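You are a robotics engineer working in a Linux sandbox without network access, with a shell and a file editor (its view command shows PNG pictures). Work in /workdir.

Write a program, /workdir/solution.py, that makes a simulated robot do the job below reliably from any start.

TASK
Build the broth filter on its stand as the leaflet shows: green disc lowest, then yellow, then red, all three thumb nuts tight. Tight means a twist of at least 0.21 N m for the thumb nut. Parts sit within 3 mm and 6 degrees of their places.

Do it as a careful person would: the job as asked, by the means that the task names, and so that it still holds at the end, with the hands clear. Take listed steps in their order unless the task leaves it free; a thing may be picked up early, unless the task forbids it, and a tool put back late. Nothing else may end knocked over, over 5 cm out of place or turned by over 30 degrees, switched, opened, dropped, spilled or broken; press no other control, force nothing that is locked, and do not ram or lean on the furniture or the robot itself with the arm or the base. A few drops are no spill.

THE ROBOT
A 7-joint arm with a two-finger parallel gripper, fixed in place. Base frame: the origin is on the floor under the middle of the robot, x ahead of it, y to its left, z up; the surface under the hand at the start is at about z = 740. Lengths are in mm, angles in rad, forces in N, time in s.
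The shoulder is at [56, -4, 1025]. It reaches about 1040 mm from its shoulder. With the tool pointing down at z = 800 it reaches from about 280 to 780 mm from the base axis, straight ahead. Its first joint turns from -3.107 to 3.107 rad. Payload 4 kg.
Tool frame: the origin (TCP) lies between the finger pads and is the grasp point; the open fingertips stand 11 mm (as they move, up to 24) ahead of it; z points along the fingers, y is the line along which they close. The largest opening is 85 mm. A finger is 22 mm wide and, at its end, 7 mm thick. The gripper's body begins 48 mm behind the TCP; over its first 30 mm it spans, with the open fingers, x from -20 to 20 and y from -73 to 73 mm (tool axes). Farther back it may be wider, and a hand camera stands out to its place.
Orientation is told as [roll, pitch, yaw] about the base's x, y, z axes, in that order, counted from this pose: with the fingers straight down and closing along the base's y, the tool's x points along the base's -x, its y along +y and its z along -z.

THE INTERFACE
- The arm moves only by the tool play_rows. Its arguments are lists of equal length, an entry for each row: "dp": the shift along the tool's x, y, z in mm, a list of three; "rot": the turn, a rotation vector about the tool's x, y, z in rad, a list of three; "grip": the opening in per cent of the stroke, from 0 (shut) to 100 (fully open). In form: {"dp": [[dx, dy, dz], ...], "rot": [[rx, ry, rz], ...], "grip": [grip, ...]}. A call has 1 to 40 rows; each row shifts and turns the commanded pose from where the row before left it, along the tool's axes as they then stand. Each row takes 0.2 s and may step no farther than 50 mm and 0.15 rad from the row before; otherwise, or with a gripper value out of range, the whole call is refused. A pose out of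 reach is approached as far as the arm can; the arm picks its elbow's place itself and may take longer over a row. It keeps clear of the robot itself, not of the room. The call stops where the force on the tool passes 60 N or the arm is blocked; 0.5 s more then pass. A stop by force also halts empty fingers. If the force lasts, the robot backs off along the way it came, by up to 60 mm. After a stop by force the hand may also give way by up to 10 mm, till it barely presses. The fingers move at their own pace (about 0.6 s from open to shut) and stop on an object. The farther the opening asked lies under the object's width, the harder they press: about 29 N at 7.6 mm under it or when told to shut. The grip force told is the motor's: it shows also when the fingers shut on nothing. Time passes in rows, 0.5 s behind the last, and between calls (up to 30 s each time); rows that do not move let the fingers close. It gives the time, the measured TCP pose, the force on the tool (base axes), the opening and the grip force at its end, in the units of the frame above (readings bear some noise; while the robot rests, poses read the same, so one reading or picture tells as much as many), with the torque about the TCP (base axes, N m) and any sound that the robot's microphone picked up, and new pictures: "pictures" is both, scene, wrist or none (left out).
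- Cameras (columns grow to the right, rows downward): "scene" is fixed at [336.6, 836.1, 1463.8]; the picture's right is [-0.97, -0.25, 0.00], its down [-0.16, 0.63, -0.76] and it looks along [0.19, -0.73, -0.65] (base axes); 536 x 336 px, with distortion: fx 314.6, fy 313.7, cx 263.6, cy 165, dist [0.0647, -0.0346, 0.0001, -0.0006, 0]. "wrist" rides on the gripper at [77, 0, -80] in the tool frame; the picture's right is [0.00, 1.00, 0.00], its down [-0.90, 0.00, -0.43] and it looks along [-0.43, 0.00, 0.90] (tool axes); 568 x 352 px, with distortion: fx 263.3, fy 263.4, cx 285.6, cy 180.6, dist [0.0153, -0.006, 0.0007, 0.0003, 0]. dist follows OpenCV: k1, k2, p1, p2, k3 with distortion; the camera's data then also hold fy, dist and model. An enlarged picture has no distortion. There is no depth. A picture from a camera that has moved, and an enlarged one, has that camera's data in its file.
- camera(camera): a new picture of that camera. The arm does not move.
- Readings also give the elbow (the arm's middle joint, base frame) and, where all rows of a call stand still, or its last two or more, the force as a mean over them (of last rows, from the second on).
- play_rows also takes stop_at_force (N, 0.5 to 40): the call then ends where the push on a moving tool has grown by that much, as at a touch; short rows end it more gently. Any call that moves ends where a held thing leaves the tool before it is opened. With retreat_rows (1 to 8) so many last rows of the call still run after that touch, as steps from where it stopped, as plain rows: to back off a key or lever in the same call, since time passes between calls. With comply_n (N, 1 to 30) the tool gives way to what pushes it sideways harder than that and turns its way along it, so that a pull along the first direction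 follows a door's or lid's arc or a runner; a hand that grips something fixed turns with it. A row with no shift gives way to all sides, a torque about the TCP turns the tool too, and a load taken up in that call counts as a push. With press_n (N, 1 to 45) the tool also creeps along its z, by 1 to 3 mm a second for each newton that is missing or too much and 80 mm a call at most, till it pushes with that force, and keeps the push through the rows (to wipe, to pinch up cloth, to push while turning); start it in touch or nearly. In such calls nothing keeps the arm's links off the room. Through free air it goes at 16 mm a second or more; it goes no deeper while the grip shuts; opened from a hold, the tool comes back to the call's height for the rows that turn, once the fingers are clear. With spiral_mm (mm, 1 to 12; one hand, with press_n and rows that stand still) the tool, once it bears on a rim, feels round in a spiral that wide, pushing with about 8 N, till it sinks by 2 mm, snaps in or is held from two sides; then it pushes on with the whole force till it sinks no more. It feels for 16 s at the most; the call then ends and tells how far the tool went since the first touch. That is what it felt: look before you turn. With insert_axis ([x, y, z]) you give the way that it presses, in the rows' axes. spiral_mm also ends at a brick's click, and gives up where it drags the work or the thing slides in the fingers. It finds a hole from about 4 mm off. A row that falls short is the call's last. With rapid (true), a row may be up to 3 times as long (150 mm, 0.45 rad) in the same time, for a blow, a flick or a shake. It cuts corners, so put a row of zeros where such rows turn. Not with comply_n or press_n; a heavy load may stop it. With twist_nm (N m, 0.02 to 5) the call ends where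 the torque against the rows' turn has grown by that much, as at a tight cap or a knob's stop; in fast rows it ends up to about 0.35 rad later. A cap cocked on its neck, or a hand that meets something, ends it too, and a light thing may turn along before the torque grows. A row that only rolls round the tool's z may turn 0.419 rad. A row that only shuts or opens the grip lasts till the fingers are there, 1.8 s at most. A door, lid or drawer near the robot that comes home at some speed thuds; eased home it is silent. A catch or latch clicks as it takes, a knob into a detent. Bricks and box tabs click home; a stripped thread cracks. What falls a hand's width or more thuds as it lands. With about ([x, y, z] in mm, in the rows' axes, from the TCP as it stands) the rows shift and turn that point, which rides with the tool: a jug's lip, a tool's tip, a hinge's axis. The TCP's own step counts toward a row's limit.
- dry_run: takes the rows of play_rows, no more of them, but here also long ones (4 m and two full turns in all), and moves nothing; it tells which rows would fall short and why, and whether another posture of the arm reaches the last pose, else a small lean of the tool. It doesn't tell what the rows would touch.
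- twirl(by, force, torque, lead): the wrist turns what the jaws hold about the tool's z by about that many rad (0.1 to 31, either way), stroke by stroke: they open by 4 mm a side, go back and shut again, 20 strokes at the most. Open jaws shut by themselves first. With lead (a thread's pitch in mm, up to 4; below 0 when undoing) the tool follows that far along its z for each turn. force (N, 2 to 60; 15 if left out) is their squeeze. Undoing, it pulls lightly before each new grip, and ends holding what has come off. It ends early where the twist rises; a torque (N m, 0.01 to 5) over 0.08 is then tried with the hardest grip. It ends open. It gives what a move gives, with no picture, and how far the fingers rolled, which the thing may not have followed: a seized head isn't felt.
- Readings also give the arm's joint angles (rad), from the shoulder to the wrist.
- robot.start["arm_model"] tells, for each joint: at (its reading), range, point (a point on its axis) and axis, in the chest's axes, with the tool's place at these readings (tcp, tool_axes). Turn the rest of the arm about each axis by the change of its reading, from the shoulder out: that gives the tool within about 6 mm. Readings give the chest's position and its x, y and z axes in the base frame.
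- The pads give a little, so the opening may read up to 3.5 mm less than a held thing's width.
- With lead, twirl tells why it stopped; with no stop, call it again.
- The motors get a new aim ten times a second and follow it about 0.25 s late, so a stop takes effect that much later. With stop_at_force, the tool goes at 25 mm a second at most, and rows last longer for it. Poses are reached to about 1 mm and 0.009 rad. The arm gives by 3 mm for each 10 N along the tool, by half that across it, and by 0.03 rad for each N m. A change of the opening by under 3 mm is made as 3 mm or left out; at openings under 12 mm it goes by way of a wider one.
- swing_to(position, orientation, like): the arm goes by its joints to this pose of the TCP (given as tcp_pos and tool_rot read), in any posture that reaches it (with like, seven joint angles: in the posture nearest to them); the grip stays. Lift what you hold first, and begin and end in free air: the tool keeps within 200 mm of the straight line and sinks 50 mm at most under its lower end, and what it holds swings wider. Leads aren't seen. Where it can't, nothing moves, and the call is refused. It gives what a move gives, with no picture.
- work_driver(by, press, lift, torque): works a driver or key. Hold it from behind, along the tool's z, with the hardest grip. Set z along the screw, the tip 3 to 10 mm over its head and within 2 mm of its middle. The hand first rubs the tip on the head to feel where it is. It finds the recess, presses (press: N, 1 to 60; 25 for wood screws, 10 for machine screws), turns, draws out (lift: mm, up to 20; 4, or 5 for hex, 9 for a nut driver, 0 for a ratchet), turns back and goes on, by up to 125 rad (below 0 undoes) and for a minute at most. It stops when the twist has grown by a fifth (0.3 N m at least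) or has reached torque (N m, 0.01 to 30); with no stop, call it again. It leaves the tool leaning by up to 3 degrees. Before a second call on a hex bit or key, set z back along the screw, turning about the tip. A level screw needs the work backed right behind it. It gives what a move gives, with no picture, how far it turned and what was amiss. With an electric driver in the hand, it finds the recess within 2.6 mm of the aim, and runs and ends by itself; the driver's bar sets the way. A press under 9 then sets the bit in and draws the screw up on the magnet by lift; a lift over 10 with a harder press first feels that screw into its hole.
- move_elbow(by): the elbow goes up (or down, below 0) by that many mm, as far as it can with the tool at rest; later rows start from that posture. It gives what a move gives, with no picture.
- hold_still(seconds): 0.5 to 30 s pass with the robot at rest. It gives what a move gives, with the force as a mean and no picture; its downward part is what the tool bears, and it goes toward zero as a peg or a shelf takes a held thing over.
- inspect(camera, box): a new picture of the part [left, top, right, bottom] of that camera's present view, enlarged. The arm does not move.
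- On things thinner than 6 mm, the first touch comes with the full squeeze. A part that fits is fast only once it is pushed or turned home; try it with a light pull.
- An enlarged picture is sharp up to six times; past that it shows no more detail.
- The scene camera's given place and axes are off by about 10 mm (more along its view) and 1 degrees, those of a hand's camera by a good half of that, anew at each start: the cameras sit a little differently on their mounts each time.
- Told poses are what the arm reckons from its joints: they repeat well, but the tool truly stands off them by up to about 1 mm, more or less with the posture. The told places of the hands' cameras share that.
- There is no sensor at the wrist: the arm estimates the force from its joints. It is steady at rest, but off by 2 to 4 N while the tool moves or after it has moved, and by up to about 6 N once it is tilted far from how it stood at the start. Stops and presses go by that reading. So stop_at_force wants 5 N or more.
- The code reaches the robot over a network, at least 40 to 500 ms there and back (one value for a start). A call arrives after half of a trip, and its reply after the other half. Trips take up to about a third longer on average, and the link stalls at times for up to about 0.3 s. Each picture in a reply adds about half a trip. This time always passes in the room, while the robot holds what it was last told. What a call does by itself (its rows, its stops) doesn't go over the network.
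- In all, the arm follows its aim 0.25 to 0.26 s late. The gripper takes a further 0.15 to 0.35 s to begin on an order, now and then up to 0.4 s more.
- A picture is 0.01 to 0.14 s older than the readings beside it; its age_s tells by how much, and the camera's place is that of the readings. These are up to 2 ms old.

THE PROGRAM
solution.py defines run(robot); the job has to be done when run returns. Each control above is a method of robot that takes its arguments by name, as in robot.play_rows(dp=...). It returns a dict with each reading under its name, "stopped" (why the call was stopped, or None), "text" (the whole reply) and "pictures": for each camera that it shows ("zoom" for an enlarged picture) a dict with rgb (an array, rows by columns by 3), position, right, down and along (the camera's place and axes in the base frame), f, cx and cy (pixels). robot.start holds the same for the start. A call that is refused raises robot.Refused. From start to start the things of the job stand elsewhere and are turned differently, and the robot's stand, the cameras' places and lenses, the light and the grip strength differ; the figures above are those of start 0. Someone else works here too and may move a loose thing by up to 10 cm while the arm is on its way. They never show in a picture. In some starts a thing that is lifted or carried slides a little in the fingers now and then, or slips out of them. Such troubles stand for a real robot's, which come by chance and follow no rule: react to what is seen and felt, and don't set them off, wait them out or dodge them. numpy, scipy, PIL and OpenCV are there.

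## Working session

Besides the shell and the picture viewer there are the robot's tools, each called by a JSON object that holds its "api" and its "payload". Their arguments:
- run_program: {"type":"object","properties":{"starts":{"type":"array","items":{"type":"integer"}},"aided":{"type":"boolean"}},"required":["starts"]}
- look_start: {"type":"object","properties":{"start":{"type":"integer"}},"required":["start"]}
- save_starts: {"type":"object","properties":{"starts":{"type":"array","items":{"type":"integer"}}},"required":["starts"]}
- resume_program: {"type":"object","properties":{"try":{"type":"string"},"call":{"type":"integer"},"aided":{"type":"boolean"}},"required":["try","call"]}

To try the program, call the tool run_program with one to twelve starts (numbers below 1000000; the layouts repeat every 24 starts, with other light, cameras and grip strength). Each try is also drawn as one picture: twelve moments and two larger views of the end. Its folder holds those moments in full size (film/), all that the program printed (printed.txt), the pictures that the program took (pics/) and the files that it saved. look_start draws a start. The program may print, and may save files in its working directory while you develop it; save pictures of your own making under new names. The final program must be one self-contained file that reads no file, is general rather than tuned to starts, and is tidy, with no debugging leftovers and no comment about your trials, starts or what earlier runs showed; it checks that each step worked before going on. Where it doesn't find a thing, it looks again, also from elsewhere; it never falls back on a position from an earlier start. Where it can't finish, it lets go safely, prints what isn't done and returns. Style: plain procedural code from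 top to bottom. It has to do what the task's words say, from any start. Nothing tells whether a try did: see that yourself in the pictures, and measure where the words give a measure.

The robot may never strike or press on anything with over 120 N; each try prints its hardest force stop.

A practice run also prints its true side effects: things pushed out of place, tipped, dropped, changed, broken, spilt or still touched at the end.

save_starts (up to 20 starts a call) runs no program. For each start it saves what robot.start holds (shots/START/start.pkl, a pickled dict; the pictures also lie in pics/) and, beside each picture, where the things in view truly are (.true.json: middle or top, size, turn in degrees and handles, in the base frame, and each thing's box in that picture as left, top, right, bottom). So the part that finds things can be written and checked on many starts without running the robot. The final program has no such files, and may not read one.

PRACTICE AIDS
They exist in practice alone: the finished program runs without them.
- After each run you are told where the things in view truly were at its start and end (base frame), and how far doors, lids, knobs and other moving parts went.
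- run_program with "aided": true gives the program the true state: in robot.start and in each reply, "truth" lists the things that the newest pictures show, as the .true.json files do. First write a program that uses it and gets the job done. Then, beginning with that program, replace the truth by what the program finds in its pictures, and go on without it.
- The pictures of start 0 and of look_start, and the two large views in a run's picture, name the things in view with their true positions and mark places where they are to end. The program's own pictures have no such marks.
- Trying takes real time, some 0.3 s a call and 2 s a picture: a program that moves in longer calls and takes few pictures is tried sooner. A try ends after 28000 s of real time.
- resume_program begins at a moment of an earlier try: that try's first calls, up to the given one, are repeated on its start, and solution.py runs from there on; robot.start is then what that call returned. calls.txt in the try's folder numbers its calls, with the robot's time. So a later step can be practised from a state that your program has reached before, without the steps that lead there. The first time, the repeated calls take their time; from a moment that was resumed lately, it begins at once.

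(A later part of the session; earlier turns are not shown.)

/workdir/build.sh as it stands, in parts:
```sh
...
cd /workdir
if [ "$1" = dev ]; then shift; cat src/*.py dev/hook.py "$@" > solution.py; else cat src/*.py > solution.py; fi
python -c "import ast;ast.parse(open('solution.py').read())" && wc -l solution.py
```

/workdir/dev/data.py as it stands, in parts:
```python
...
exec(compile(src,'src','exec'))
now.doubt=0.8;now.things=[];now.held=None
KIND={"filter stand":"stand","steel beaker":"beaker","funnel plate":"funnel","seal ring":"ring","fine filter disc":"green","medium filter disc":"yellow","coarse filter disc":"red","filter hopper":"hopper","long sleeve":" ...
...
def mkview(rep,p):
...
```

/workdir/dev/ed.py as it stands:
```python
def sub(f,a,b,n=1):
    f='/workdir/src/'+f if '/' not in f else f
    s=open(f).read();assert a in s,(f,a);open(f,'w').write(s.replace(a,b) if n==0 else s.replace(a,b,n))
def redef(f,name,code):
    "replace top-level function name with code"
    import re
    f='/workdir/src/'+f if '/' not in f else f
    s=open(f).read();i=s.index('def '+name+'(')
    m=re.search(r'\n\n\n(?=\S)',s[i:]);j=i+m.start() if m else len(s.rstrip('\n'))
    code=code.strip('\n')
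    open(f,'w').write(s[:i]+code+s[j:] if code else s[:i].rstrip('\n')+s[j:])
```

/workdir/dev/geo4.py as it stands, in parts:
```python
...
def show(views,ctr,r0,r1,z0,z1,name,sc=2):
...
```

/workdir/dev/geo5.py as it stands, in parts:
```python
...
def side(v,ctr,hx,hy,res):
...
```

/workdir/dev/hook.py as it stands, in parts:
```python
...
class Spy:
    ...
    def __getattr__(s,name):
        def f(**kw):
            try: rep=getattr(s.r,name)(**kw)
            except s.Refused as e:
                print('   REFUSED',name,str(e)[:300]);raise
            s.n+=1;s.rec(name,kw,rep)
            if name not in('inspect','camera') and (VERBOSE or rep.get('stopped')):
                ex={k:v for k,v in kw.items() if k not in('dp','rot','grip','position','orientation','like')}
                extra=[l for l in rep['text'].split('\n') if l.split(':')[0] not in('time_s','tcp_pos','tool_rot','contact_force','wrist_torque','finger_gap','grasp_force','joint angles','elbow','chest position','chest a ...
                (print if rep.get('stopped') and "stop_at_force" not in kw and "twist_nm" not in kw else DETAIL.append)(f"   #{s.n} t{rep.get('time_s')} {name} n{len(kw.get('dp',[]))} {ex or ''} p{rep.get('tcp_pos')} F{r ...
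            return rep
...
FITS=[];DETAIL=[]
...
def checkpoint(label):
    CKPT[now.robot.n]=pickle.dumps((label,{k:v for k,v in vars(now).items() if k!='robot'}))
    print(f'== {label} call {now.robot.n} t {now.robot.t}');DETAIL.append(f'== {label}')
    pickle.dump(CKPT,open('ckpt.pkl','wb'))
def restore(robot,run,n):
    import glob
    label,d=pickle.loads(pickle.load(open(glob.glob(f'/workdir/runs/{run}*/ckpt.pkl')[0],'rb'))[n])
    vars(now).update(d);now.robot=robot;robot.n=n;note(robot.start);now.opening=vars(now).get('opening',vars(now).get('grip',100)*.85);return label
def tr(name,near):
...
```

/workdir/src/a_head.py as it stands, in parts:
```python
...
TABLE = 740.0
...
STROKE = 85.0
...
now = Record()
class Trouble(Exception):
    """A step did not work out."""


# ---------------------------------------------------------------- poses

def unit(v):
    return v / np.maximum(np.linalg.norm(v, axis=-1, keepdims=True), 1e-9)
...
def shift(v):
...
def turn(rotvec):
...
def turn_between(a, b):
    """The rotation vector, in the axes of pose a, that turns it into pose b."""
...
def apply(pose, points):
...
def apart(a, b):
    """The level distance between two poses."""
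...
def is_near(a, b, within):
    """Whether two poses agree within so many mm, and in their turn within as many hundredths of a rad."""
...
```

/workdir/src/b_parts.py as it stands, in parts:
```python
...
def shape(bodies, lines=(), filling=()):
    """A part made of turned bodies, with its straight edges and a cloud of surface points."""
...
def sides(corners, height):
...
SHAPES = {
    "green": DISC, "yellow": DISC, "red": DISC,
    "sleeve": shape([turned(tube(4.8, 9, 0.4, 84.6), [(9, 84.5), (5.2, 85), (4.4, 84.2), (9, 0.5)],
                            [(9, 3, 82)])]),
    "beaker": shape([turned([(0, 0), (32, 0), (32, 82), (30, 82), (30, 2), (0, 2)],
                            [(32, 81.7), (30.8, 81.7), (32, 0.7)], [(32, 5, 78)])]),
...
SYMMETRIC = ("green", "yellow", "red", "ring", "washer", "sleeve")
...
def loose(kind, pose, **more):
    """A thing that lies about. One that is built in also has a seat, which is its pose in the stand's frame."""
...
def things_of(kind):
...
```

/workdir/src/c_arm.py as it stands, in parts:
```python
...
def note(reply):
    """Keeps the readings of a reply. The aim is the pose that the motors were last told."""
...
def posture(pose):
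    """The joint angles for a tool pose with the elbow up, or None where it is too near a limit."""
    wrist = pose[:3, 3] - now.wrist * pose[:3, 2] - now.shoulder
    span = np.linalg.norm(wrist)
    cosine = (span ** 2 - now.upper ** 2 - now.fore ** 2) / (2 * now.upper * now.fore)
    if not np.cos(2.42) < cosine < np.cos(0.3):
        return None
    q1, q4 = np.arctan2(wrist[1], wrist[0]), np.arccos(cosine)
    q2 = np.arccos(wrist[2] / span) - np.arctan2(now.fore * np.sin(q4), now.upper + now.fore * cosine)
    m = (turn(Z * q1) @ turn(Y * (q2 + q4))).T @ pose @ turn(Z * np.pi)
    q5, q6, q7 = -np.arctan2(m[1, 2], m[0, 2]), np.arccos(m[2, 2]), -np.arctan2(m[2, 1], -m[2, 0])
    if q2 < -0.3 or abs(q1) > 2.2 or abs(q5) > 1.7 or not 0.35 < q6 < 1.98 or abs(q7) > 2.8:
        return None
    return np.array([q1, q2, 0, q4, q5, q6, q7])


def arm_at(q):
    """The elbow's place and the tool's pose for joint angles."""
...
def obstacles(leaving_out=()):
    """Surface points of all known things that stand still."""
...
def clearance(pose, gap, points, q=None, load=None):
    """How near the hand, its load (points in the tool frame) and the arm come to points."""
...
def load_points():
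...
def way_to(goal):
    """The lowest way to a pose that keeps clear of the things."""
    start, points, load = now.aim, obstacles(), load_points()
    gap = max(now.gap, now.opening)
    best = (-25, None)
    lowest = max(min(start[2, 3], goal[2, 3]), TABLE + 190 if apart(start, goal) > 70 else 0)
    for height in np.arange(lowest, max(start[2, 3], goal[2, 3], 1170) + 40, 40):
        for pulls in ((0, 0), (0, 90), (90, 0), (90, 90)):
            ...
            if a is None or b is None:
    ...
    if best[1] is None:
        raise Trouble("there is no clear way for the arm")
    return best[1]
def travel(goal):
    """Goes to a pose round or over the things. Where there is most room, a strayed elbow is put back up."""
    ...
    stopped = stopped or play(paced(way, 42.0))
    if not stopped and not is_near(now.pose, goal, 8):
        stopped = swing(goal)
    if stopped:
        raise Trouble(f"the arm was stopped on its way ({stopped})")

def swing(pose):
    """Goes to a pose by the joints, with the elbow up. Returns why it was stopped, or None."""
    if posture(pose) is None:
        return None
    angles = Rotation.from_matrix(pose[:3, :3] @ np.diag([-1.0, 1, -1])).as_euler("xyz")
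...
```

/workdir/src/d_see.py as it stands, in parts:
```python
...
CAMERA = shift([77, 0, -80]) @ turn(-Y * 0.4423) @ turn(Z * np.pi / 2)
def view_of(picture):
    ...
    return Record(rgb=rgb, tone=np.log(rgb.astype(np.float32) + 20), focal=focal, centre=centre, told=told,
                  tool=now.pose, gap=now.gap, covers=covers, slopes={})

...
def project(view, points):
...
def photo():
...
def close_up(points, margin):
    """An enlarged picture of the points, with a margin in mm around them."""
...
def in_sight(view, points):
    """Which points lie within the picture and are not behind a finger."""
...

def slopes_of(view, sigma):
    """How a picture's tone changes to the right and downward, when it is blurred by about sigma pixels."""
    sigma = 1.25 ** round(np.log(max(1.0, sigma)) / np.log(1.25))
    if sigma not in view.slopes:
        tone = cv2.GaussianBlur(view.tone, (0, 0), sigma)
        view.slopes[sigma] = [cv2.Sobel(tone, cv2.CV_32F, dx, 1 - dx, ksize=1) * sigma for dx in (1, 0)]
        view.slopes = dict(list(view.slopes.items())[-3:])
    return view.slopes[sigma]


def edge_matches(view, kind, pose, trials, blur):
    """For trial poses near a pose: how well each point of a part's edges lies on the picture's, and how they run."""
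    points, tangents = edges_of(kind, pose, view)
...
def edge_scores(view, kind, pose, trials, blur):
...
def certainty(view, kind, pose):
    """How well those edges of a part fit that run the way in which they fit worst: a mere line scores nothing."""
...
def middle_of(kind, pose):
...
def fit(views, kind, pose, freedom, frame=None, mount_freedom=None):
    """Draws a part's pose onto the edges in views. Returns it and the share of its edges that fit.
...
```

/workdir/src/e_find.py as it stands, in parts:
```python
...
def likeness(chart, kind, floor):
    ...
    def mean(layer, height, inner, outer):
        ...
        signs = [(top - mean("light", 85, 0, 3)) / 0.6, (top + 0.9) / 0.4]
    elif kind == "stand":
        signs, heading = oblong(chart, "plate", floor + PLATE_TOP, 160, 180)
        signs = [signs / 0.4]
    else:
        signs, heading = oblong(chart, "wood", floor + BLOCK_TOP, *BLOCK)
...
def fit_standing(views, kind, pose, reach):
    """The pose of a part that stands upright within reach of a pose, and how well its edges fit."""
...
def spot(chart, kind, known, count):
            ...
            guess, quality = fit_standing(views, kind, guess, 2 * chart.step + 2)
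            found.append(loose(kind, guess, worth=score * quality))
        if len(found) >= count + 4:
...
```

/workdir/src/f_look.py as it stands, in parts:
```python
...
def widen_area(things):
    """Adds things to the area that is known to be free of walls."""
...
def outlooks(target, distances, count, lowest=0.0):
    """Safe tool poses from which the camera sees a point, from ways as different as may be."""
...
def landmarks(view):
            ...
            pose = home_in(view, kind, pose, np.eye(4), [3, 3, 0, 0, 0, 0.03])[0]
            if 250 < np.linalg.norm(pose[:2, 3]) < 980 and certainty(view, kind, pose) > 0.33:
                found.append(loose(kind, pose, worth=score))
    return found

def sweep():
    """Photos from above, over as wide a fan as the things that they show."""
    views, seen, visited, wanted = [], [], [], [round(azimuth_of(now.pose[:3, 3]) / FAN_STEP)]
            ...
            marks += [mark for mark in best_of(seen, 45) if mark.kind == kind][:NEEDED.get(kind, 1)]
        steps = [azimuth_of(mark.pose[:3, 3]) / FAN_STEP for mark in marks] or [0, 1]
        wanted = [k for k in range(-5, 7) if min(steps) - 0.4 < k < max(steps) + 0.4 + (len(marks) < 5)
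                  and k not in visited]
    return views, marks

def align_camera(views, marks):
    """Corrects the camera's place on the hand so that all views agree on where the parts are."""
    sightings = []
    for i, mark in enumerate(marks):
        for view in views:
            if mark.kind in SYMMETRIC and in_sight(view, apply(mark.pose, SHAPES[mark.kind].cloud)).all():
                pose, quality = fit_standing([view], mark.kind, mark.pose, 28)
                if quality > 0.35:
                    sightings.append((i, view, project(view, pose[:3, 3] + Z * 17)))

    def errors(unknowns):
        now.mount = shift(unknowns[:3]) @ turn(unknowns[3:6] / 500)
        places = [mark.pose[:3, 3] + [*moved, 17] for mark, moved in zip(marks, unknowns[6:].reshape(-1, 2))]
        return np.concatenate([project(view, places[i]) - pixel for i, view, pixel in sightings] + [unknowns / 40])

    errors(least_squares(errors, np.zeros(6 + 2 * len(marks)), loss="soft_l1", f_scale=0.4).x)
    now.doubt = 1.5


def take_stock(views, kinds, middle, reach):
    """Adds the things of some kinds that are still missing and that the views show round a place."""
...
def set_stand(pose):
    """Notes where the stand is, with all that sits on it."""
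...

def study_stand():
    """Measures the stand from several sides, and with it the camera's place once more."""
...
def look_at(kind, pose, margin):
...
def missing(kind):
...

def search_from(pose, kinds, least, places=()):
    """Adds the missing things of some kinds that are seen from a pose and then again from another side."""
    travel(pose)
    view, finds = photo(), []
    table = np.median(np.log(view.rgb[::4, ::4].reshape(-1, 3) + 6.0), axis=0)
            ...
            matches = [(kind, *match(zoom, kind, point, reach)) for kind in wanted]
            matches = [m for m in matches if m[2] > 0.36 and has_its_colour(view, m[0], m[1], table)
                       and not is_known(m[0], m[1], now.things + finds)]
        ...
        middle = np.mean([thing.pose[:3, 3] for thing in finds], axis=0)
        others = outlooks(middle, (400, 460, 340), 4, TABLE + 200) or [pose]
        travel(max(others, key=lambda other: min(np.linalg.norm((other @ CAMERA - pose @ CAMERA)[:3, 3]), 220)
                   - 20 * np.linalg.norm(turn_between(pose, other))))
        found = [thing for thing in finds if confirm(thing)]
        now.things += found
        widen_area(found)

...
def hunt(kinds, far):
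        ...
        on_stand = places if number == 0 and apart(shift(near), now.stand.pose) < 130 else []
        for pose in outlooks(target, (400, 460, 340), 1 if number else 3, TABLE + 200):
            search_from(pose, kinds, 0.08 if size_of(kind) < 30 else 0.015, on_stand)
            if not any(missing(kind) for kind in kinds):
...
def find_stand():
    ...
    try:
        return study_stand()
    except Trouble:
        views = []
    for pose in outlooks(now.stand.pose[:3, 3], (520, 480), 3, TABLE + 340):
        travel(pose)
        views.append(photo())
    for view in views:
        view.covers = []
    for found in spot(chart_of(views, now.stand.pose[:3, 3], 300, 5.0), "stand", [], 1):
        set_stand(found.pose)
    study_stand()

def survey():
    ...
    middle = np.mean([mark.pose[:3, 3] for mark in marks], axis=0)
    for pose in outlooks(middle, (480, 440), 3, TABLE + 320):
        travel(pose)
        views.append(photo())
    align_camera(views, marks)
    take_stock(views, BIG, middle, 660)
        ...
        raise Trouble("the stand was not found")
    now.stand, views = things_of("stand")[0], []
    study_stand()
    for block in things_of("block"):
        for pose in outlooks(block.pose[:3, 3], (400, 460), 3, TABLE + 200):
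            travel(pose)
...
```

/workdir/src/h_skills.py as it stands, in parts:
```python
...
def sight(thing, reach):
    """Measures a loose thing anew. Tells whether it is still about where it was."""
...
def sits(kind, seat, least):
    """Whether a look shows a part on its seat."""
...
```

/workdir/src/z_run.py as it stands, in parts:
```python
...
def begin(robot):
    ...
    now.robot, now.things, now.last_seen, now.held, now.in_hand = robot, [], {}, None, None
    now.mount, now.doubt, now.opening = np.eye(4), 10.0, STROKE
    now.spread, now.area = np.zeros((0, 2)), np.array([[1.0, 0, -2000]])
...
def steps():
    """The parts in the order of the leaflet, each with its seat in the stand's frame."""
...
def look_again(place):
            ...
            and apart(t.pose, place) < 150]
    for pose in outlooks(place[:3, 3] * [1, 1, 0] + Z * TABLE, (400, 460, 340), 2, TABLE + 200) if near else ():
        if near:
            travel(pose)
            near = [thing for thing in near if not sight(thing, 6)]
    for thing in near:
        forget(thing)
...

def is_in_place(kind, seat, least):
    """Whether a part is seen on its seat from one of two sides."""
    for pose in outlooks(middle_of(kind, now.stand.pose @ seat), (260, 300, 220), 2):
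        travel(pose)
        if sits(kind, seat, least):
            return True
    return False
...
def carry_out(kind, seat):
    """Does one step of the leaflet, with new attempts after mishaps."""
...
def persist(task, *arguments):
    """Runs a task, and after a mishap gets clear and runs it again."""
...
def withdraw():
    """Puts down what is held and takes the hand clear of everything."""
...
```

```bash
cd /workdir
python - <<'EOF'
import sys;sys.path.insert(0,'dev')
from ed import *
redef('f_look.py','align_camera','''
def align_camera(views, marks):
    """Corrects the camera's place on the hand so that all views agree on where some things are."""
    sightings, tops = [], [Z * (SHAPES[mark.kind].height - 9) for mark in marks]
    for (i, mark), view in product(enumerate(marks), views):
        if in_sight(view, apply(mark.pose, SHAPES[mark.kind].cloud)).mean() > 0.9:
            pose, quality = fit_standing([view], mark.kind, mark.pose, 14 if mark.kind == "rods" else 28)
            if quality > 0.35:
                sightings.append((i, view, project(view, apply(pose, tops[i]))))

    def errors(unknowns):
        now.mount = shift(unknowns[:3]) @ turn(unknowns[3:6] / 500)
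        places = [apply(m.pose, top) + [*moved, 0] for m, top, moved in zip(marks, tops, unknowns[6:].reshape(-1, 2))]
        return np.concatenate([(project(view, places[i]) - pixel) * now.lens.focal / view.focal
                               for i, view, pixel in sightings] + [unknowns[:6] / [12, 12, 24, 12, 12, 12], unknowns / 99])

    errors(least_squares(errors, np.zeros(6 + 2 * len(marks)), loss="soft_l1", f_scale=0.4).x)
    now.doubt = 1.5
''')
redef('f_look.py','study_stand','''
def stand_views():
    views = []
    for pose in outlooks(apply(now.stand.pose, Z * 215), (270, 240, 320), 4):
        travel(pose)
        views.append(close_up(apply(now.stand.pose, SHAPES["stand"].cloud), 8))
    return views


def study_stand(views):
    """Measures the stand in views from several sides, and with it the camera's place once more."""
    pose, _ = fit_standing(views, "stand", now.stand.pose, 20)
    for _ in range(3):
        pose, quality = fit(views, "stand", pose, [2, 2, 0, 0.001, 0.001, 0.02], None, [1, 1, 1] + [0.003] * 3)
    if quality < 0.25:
        raise Trouble("the stand could not be measured")
    set_stand(pose)
''')
sub('f_look.py','return study_stand()','return study_stand(stand_views())')
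sub('f_look.py','''        set_stand(found.pose)
    study_stand()''','''        set_stand(found.pose)
    study_stand(stand_views())''')
sub('f_look.py','''    align_camera(views, marks)
    take''','''    align_camera(views, [mark for mark in marks if mark.kind in SYMMETRIC])
    take''')
sub('f_look.py','''    now.stand, views = things_of("stand")[0], []
    study_stand()
    for block in things_of("block"):
''','''    now.stand = things_of("stand")[0]
    near = stand_views()
    align_camera(views + near, [t for t in now.things if t.kind in SYMMETRIC] + [loose("rods", now.stand.pose)])
    study_stand(near)
    for block in things_of("block"):
        views = []
''')
sub('f_look.py','''        wanted = [k for k in range(-5, 7) if min(steps) - 0.4 < k < max(steps) + 0.4 + (len(marks) < 5)
                  and k not in visited]''','''        right = min(steps) - 0.4 - all(mark.kind != "block" for mark in marks)
        wanted = [k for k in range(-5, 7) if right < k < max(steps) + 0.4 + (len(marks) < 8) and k not in visited]''')
sub('f_look.py','''"""Photos from above, over as wide a fan as the things that they show."""''','''"""Photos from above, over as wide a fan as the things that they show, and wider while some are missing."""''')
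sub('f_look.py','or [0, 1]','or [1]')
sub('f_look.py','certainty(view, kind, pose) > 0.33\n\n','certainty(view, kind, pose) > 0.43\n\n')
sub('f_look.py','m[2] > 0.36','m[2] > 0.43')
sub('e_find.py','''            found.append(loose(kind, guess, worth=score * quality))''','''            if kind == "stand":
                trials = np.array([shift([x, y, 0]) @ guess for x in range(-6, 7, 2) for y in range(-6, 7, 2)])
                quality = np.mean([edge_scores(view, "rods", guess, trials, 1).max() for view in views]) + quality / 4
            found.append(loose(kind, guess, worth=score * quality))''')
sub('c_arm.py','''    if not np.cos(2.42) < cosine < np.cos(0.3):''','''    if not np.cos(2.42) < cosine < np.cos(0.3) or np.hypot(pose[0, 3], pose[1, 3]) < 315:''')
sub('c_arm.py','''    if not stopped and not is_near(now.pose, goal, 8):
        stopped = swing(goal)
    if stopped:
        raise Trouble(f"the arm was stopped on its way ({stopped})")''','''    if not stopped and not is_near(now.pose, goal, 8):
        stopped = swing(goal)
    if stopped or not is_near(now.pose, goal, 15):
        raise Trouble(f"the arm was stopped on its way ({stopped or 'out of reach'})")''')
sub('c_arm.py','''    """Goes to a pose by the joints, with the elbow up. Returns why it was stopped, or None."""
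    if posture(pose) is None:
        return None''','''    """Goes to a pose by the joints, with the elbow up, if that way is clear. Returns why it was stopped, or None."""
    goal, points, load = posture(pose), obstacles(), load_points()
    if goal is None or any(clearance(arm_at(q)[1], now.gap, points, q, load) < 20 for q in np.linspace(now.joints, goal, 30)):
        return None''')
EOF
cat > /tmp/t.py <<'EOF'
exec(open('/workdir/dev/data.py').read())
import os,time
np.set_printoptions(precision=1,suppress=True,linewidth=170)
MM=pickle.load(open('dev/mounts.pkl','rb'))
def six(m): return np.r_[m[:3,3],turn_between(np.eye(4),m)*1000]
for s in (12,13,16,17,18,19,20,21,22,23):
    LOG,F=load(f'/workdir/runs/034_start{s}');S=[f for f in F if f[1]=='stand'];n0=S[0][0];n1=S[-1][0]
    ck=pickle.load(open(f'/workdir/runs/034_start{s}/ckpt.pkl','rb'));_,d=pickle.loads(ck[min(ck)]);now.lens=d['lens']
    V=[];N=[];now.things=[]
    for n,name,kw,rep,p in LOG:
        if 'tcp_pos' in rep: note(rep)
        if name=='camera' and n<=n0: V.append(mkview(rep,p['wrist']))
        if name=='inspect' and n0<n<=n1: N.append(mkview(rep,p['zoom']))
    now.mount=S[0][5];now.doubt=1.5;now.things=d['things'];now.stand=d['stand'];now.stand.pose=max(S[:2],key=lambda f:f[4])[3]
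    t0=time.time();align_camera(V+N,[t for t in now.things if t.kind in('ring','red','green','yellow')]+[loose('rods',now.stand.pose)]);a=six(now.mount)
    pose,_=fit_standing(N,'stand',now.stand.pose,20)
    for _ in range(3): pose,q=fit(N,'stand',pose,[2,2,0,.001,.001,.02],None,[1,1,1]+[.003]*3)
    m=MM[s]; print(s,a,six(now.mount),six(m) if np.shape(m)==(4,4) else m,round(q,2),round(S[-1][4],2))
EOF
python /tmp/t.py
```

```text
12 [-3.5 -6.7 -6.4 -3.3  0.5 10. ] [-3.5 -6.8 -6.7 -3.5 -0.5 14.4] [-4.3 -4.8 -7.  -0.9  0.9  9.6] 0.63 0.63
13 [  0.2  -0.7   7.4   2.6 -12.8  -0.9] [  0.2  -1.2   7.6   0.9 -12.5  -2.9] [  1.4  -5.4   6.1  -4.2 -11.8   1. ] 0.62 0.62
16 [ 1.  -4.6 18.2 -5.7 10.  -0.5] [ 0.7 -4.3 17.2 -5.4 10.8 -0.1] [-1.2 -5.1 15.8 -3.4 11.8 -2.1] 0.58 0.58
17 [  5.3   4.3 -10.5   3.6   0.2   1.5] [  5.8   4.  -10.4   2.8  -0.8   4.3] [  7.8   4.1 -11.5   4.7  -6.6  -3.6] 0.56 0.56
18 [ -7.5   5.7 -14.9 -12.3   2.9  -3.6] [ -7.5   5.3 -14.7 -13.4   3.5  -9.1] [ -6.9   5.9 -14.5 -12.6   4.6  -1.7] 0.57 0.25
19 [ 1.8  0.7 -1.4  4.8 15.2  2.4] [ 1.7  0.  -0.5  3.4 15.1  4.2] [ 2.2 -1.5 -1.   1.8 16.5  2.7] 0.63 0.63
20 [  4.7   0.6 -11.5  -7.2   0.8  -3.1] [  4.1   0.9 -11.4  -7.    2.5  -5.3] [  4.6   1.6 -10.8  -4.   -0.1  -4.4] 0.58 0.59
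21 [ 1.5 -0.3 -3.9 10.  -3.5 -2.9] [ 1.8  0.1 -3.8 10.3 -4.3 -3. ] [ 1.9 -1.  -3.8  8.  -2.8 -4.9] 0.55 0.55
22 [  2.3  -8.2 -14.5  -3.2  -9.1  -6.8] [  1.6  -8.4 -14.3  -4.1  -7.1 -10.4] [  2.7  -2.6 -14.6   5.2 -10.6  -9.6] 0.64 0.62
23 [ 1.4  2.4 -7.1  2.4 -8.1  5.5] [ 1.   2.4 -6.9  2.6 -6.4  3.4] [ 3.1 -0.7 -7.6 -1.9 -9.7  5.4] 0.62 0.62
```

```bash
cd /workdir && python - <<'EOF'
import sys;sys.path.insert(0,'dev')
from ed import *
redef('d_see.py','slopes_of','''
def slopes_of(view, sigma):
    """How a picture's tone changes to the right and downward, when it is blurred by about sigma pixels."""
    sigma = 1.25 ** round(np.log(max(1.0, sigma)) / np.log(1.25))
    for other, other_sigma, slopes in now.slopes:
        if other is view and other_sigma == sigma:
            return slopes
    tone = cv2.GaussianBlur(view.tone, (0, 0), sigma)
    slopes = [cv2.Sobel(tone, cv2.CV_32F, dx, 1 - dx, ksize=1) * sigma for dx in (1, 0)]
    now.slopes = now.slopes[-4:] + [(view, sigma, slopes)]
    return slopes
''')
sub('d_see.py',', covers=covers, slopes={})',', covers=covers)')
sub('z_run.py','now.mount, now.doubt, now.opening = np.eye(4), 10.0, STROKE','now.mount, now.doubt, now.slopes, now.opening = np.eye(4), 10.0, [], STROKE')
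sub('dev/data.py','now.doubt=0.8;','now.doubt=0.8;now.slopes=[];')
sub('a_head.py','''    """A step did not work out."""
''','''    """A step did not work out."""


class NoWay(Trouble):
    """The arm cannot get to a pose."""
''')
sub('c_arm.py','raise Trouble("there is no clear way for the arm")','raise NoWay("there is no clear way for the arm")')
sub('c_arm.py','''    if stopped or not is_near(now.pose, goal, 15):
        raise Trouble(f"the arm was stopped on its way ({stopped or 'out of reach'})")''','''    if stopped:
        raise Trouble(f"the arm was stopped on its way ({stopped})")
    if not is_near(now.pose, goal, 15):
        raise NoWay("the arm fell short")


def visits(poses):
    """Goes to one pose after the other, and passes over those that the arm cannot get to."""
    for pose in poses:
        try:
            travel(pose)
        except NoWay:
            continue
        yield pose''')
redef('f_look.py','stand_views','''
def stand_views():
    return [look_at("stand", now.stand.pose, 8) for _ in visits(outlooks(apply(now.stand.pose, Z * 215), (270, 240, 320), 4))]
''')
sub('f_look.py','''    pose, _ = fit_standing(views, "stand", now.stand.pose, 20)
''','''    if not views:
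        raise Trouble("the stand cannot be looked at")
    pose, _ = fit_standing(views, "stand", now.stand.pose, 20)
''')
sub('f_look.py','''def search_from(pose, kinds, least, places=()):
    """Adds the missing things of some kinds that are seen from a pose and then again from another side."""
    travel(pose)
    view, finds = photo(), []''','''def search(kinds, least, places):
    """Adds the missing things of some kinds that are seen from here and then again from another side."""
    view, finds = photo(), []''')
sub('f_look.py','''        others = outlooks(middle, (400, 460, 340), 4, TABLE + 200) or [pose]
        travel(max(others, key=lambda other: min(np.linalg.norm((other @ CAMERA - pose @ CAMERA)[:3, 3]), 220)
                   - 20 * np.linalg.norm(turn_between(pose, other))))
        found = [thing for thing in finds if confirm(thing)]
        now.things += found
        widen_area(found)''','''        others = sorted(outlooks(middle, (400, 460, 340), 4, TABLE + 200), key=lambda other: 20 * np.linalg.norm(
            turn_between(now.pose, other)) - min(apart(other @ CAMERA, now.pose @ CAMERA), 220))
        for _ in visits(others[:2]):
            found = [thing for thing in finds if confirm(thing)]
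            finds = [thing for thing in finds if all(thing is not other for other in found)]
            now.things += found
            widen_area(found)
            if not finds:
                break''')
sub('f_look.py','''        for pose in outlooks(target, (400, 460, 340), 1 if number else 3, TABLE + 200):
            search_from(pose, kinds,''','''        for _ in visits(outlooks(target, (400, 460, 340), 1 if number else 3, TABLE + 200)):
            search(kinds,''')
sub('f_look.py','''    except Trouble:
        views = []
    for pose in outlooks(now.stand.pose[:3, 3], (520, 480), 3, TABLE + 340):
        travel(pose)
        views.append(photo())
''','''    except Trouble:
        views = [photo() for _ in visits(outlooks(now.stand.pose[:3, 3], (520, 480), 3, TABLE + 340))]
''')
sub('f_look.py','''    for pose in outlooks(middle, (480, 440), 3, TABLE + 320):
        travel(pose)
        views.append(photo())
''','''    views += [photo() for _ in visits(outlooks(middle, (480, 440), 3, TABLE + 320))]
''')
sub('f_look.py','''        views = []
        for pose in outlooks(block.pose[:3, 3], (400, 460), 3, TABLE + 200):
            travel(pose)
            views.append(photo())
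        take_stock(views,''','''        near = [photo() for _ in visits(outlooks(block.pose[:3, 3], (400, 460), 3, TABLE + 200))]
        take_stock(near or views,''')
sub('z_run.py','''    for pose in outlooks(place[:3, 3] * [1, 1, 0] + Z * TABLE, (400, 460, 340), 2, TABLE + 200) if near else ():
        if near:
            travel(pose)
            near = [thing for thing in near if not sight(thing, 6)]
''','''    for _ in visits(outlooks(place[:3, 3] * [1, 1, 0] + Z * TABLE, (400, 460, 340), 3, TABLE + 200) if near else ()):
        near = [thing for thing in near if not sight(thing, 6)]
        if not near:
            break
''')
redef('z_run.py','is_in_place','''
def is_in_place(kind, seat, least):
    """Whether a part is seen on its seat from one of two sides."""
    poses = outlooks(middle_of(kind, now.stand.pose @ seat), (260, 300, 220), 2)
    return any(sits(kind, seat, least) for _ in visits(poses))
''')
sub('dev/hook.py',"if k!='robot'}))","if k not in('robot','slopes')}))")
sub('dev/hook.py',"print(f'== {label} call {now.robot.n} t {now.robot.t}');DETAIL.append(f'== {label}')","DETAIL.append(f'== {label} call {now.robot.n} t {now.robot.t}');open('detail.txt','w').write('\\n'.join(DETAIL))")
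sub('dev/hook.py',"vars(now).update(d);","vars(now).update(d);now.slopes=[];")
sub('dev/hook.py',"print('   REFUSED',name,str(e)[:300]);raise","DETAIL.append('   REFUSED '+name+str(e)[:300]);raise")
sub('dev/hook.py','''(print if rep.get('stopped') and "stop_at_force" not in kw and "twist_nm" not in kw else DETAIL.append)''','''DETAIL.append''')
open('dev/e11.py','w').write('''# full run with checkpoints.  RESUME=('0NN_startS',call) to go on from a checkpoint
RESUME=None
LAST=99
_print=print
def print(*a):
    _print(f'#{now.robot.n}',*a);DETAIL.append('!! '+' '.join(map(str,a)))
_match=match
def match(view,kind,point,reach):
    p,s=_match(view,kind,point,reach);MATCH.append((now.robot.n,kind,point,p,s));return p,s
MATCH=[]
_confirm=confirm
def confirm(thing):
    ok=_confirm(thing);FITS.append((now.robot.n,'conf',thing.kind,thing.pose,ok));return ok
def experiment(robot):
    first=0
    try:
        if RESUME: first=restore(robot,*RESUME)
        else: begin(robot);persist(survey)
        for i,step in enumerate(steps()):
            if first<=i<=LAST: checkpoint(i);carry_out(*step)
        if LAST>18: checkpoint(19);persist(tighten);print('DONE')
    except Trouble as e: print('STOPPED',e)
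    finally: pickle.dump(MATCH,open('match.pkl','wb'))
    withdraw()
''')
EOF
grep -n "search_from" src/*.py; ./build.sh dev dev/e11.py; rm -rf runs/00[1-7]*
```

```text
2009 solution.py
```

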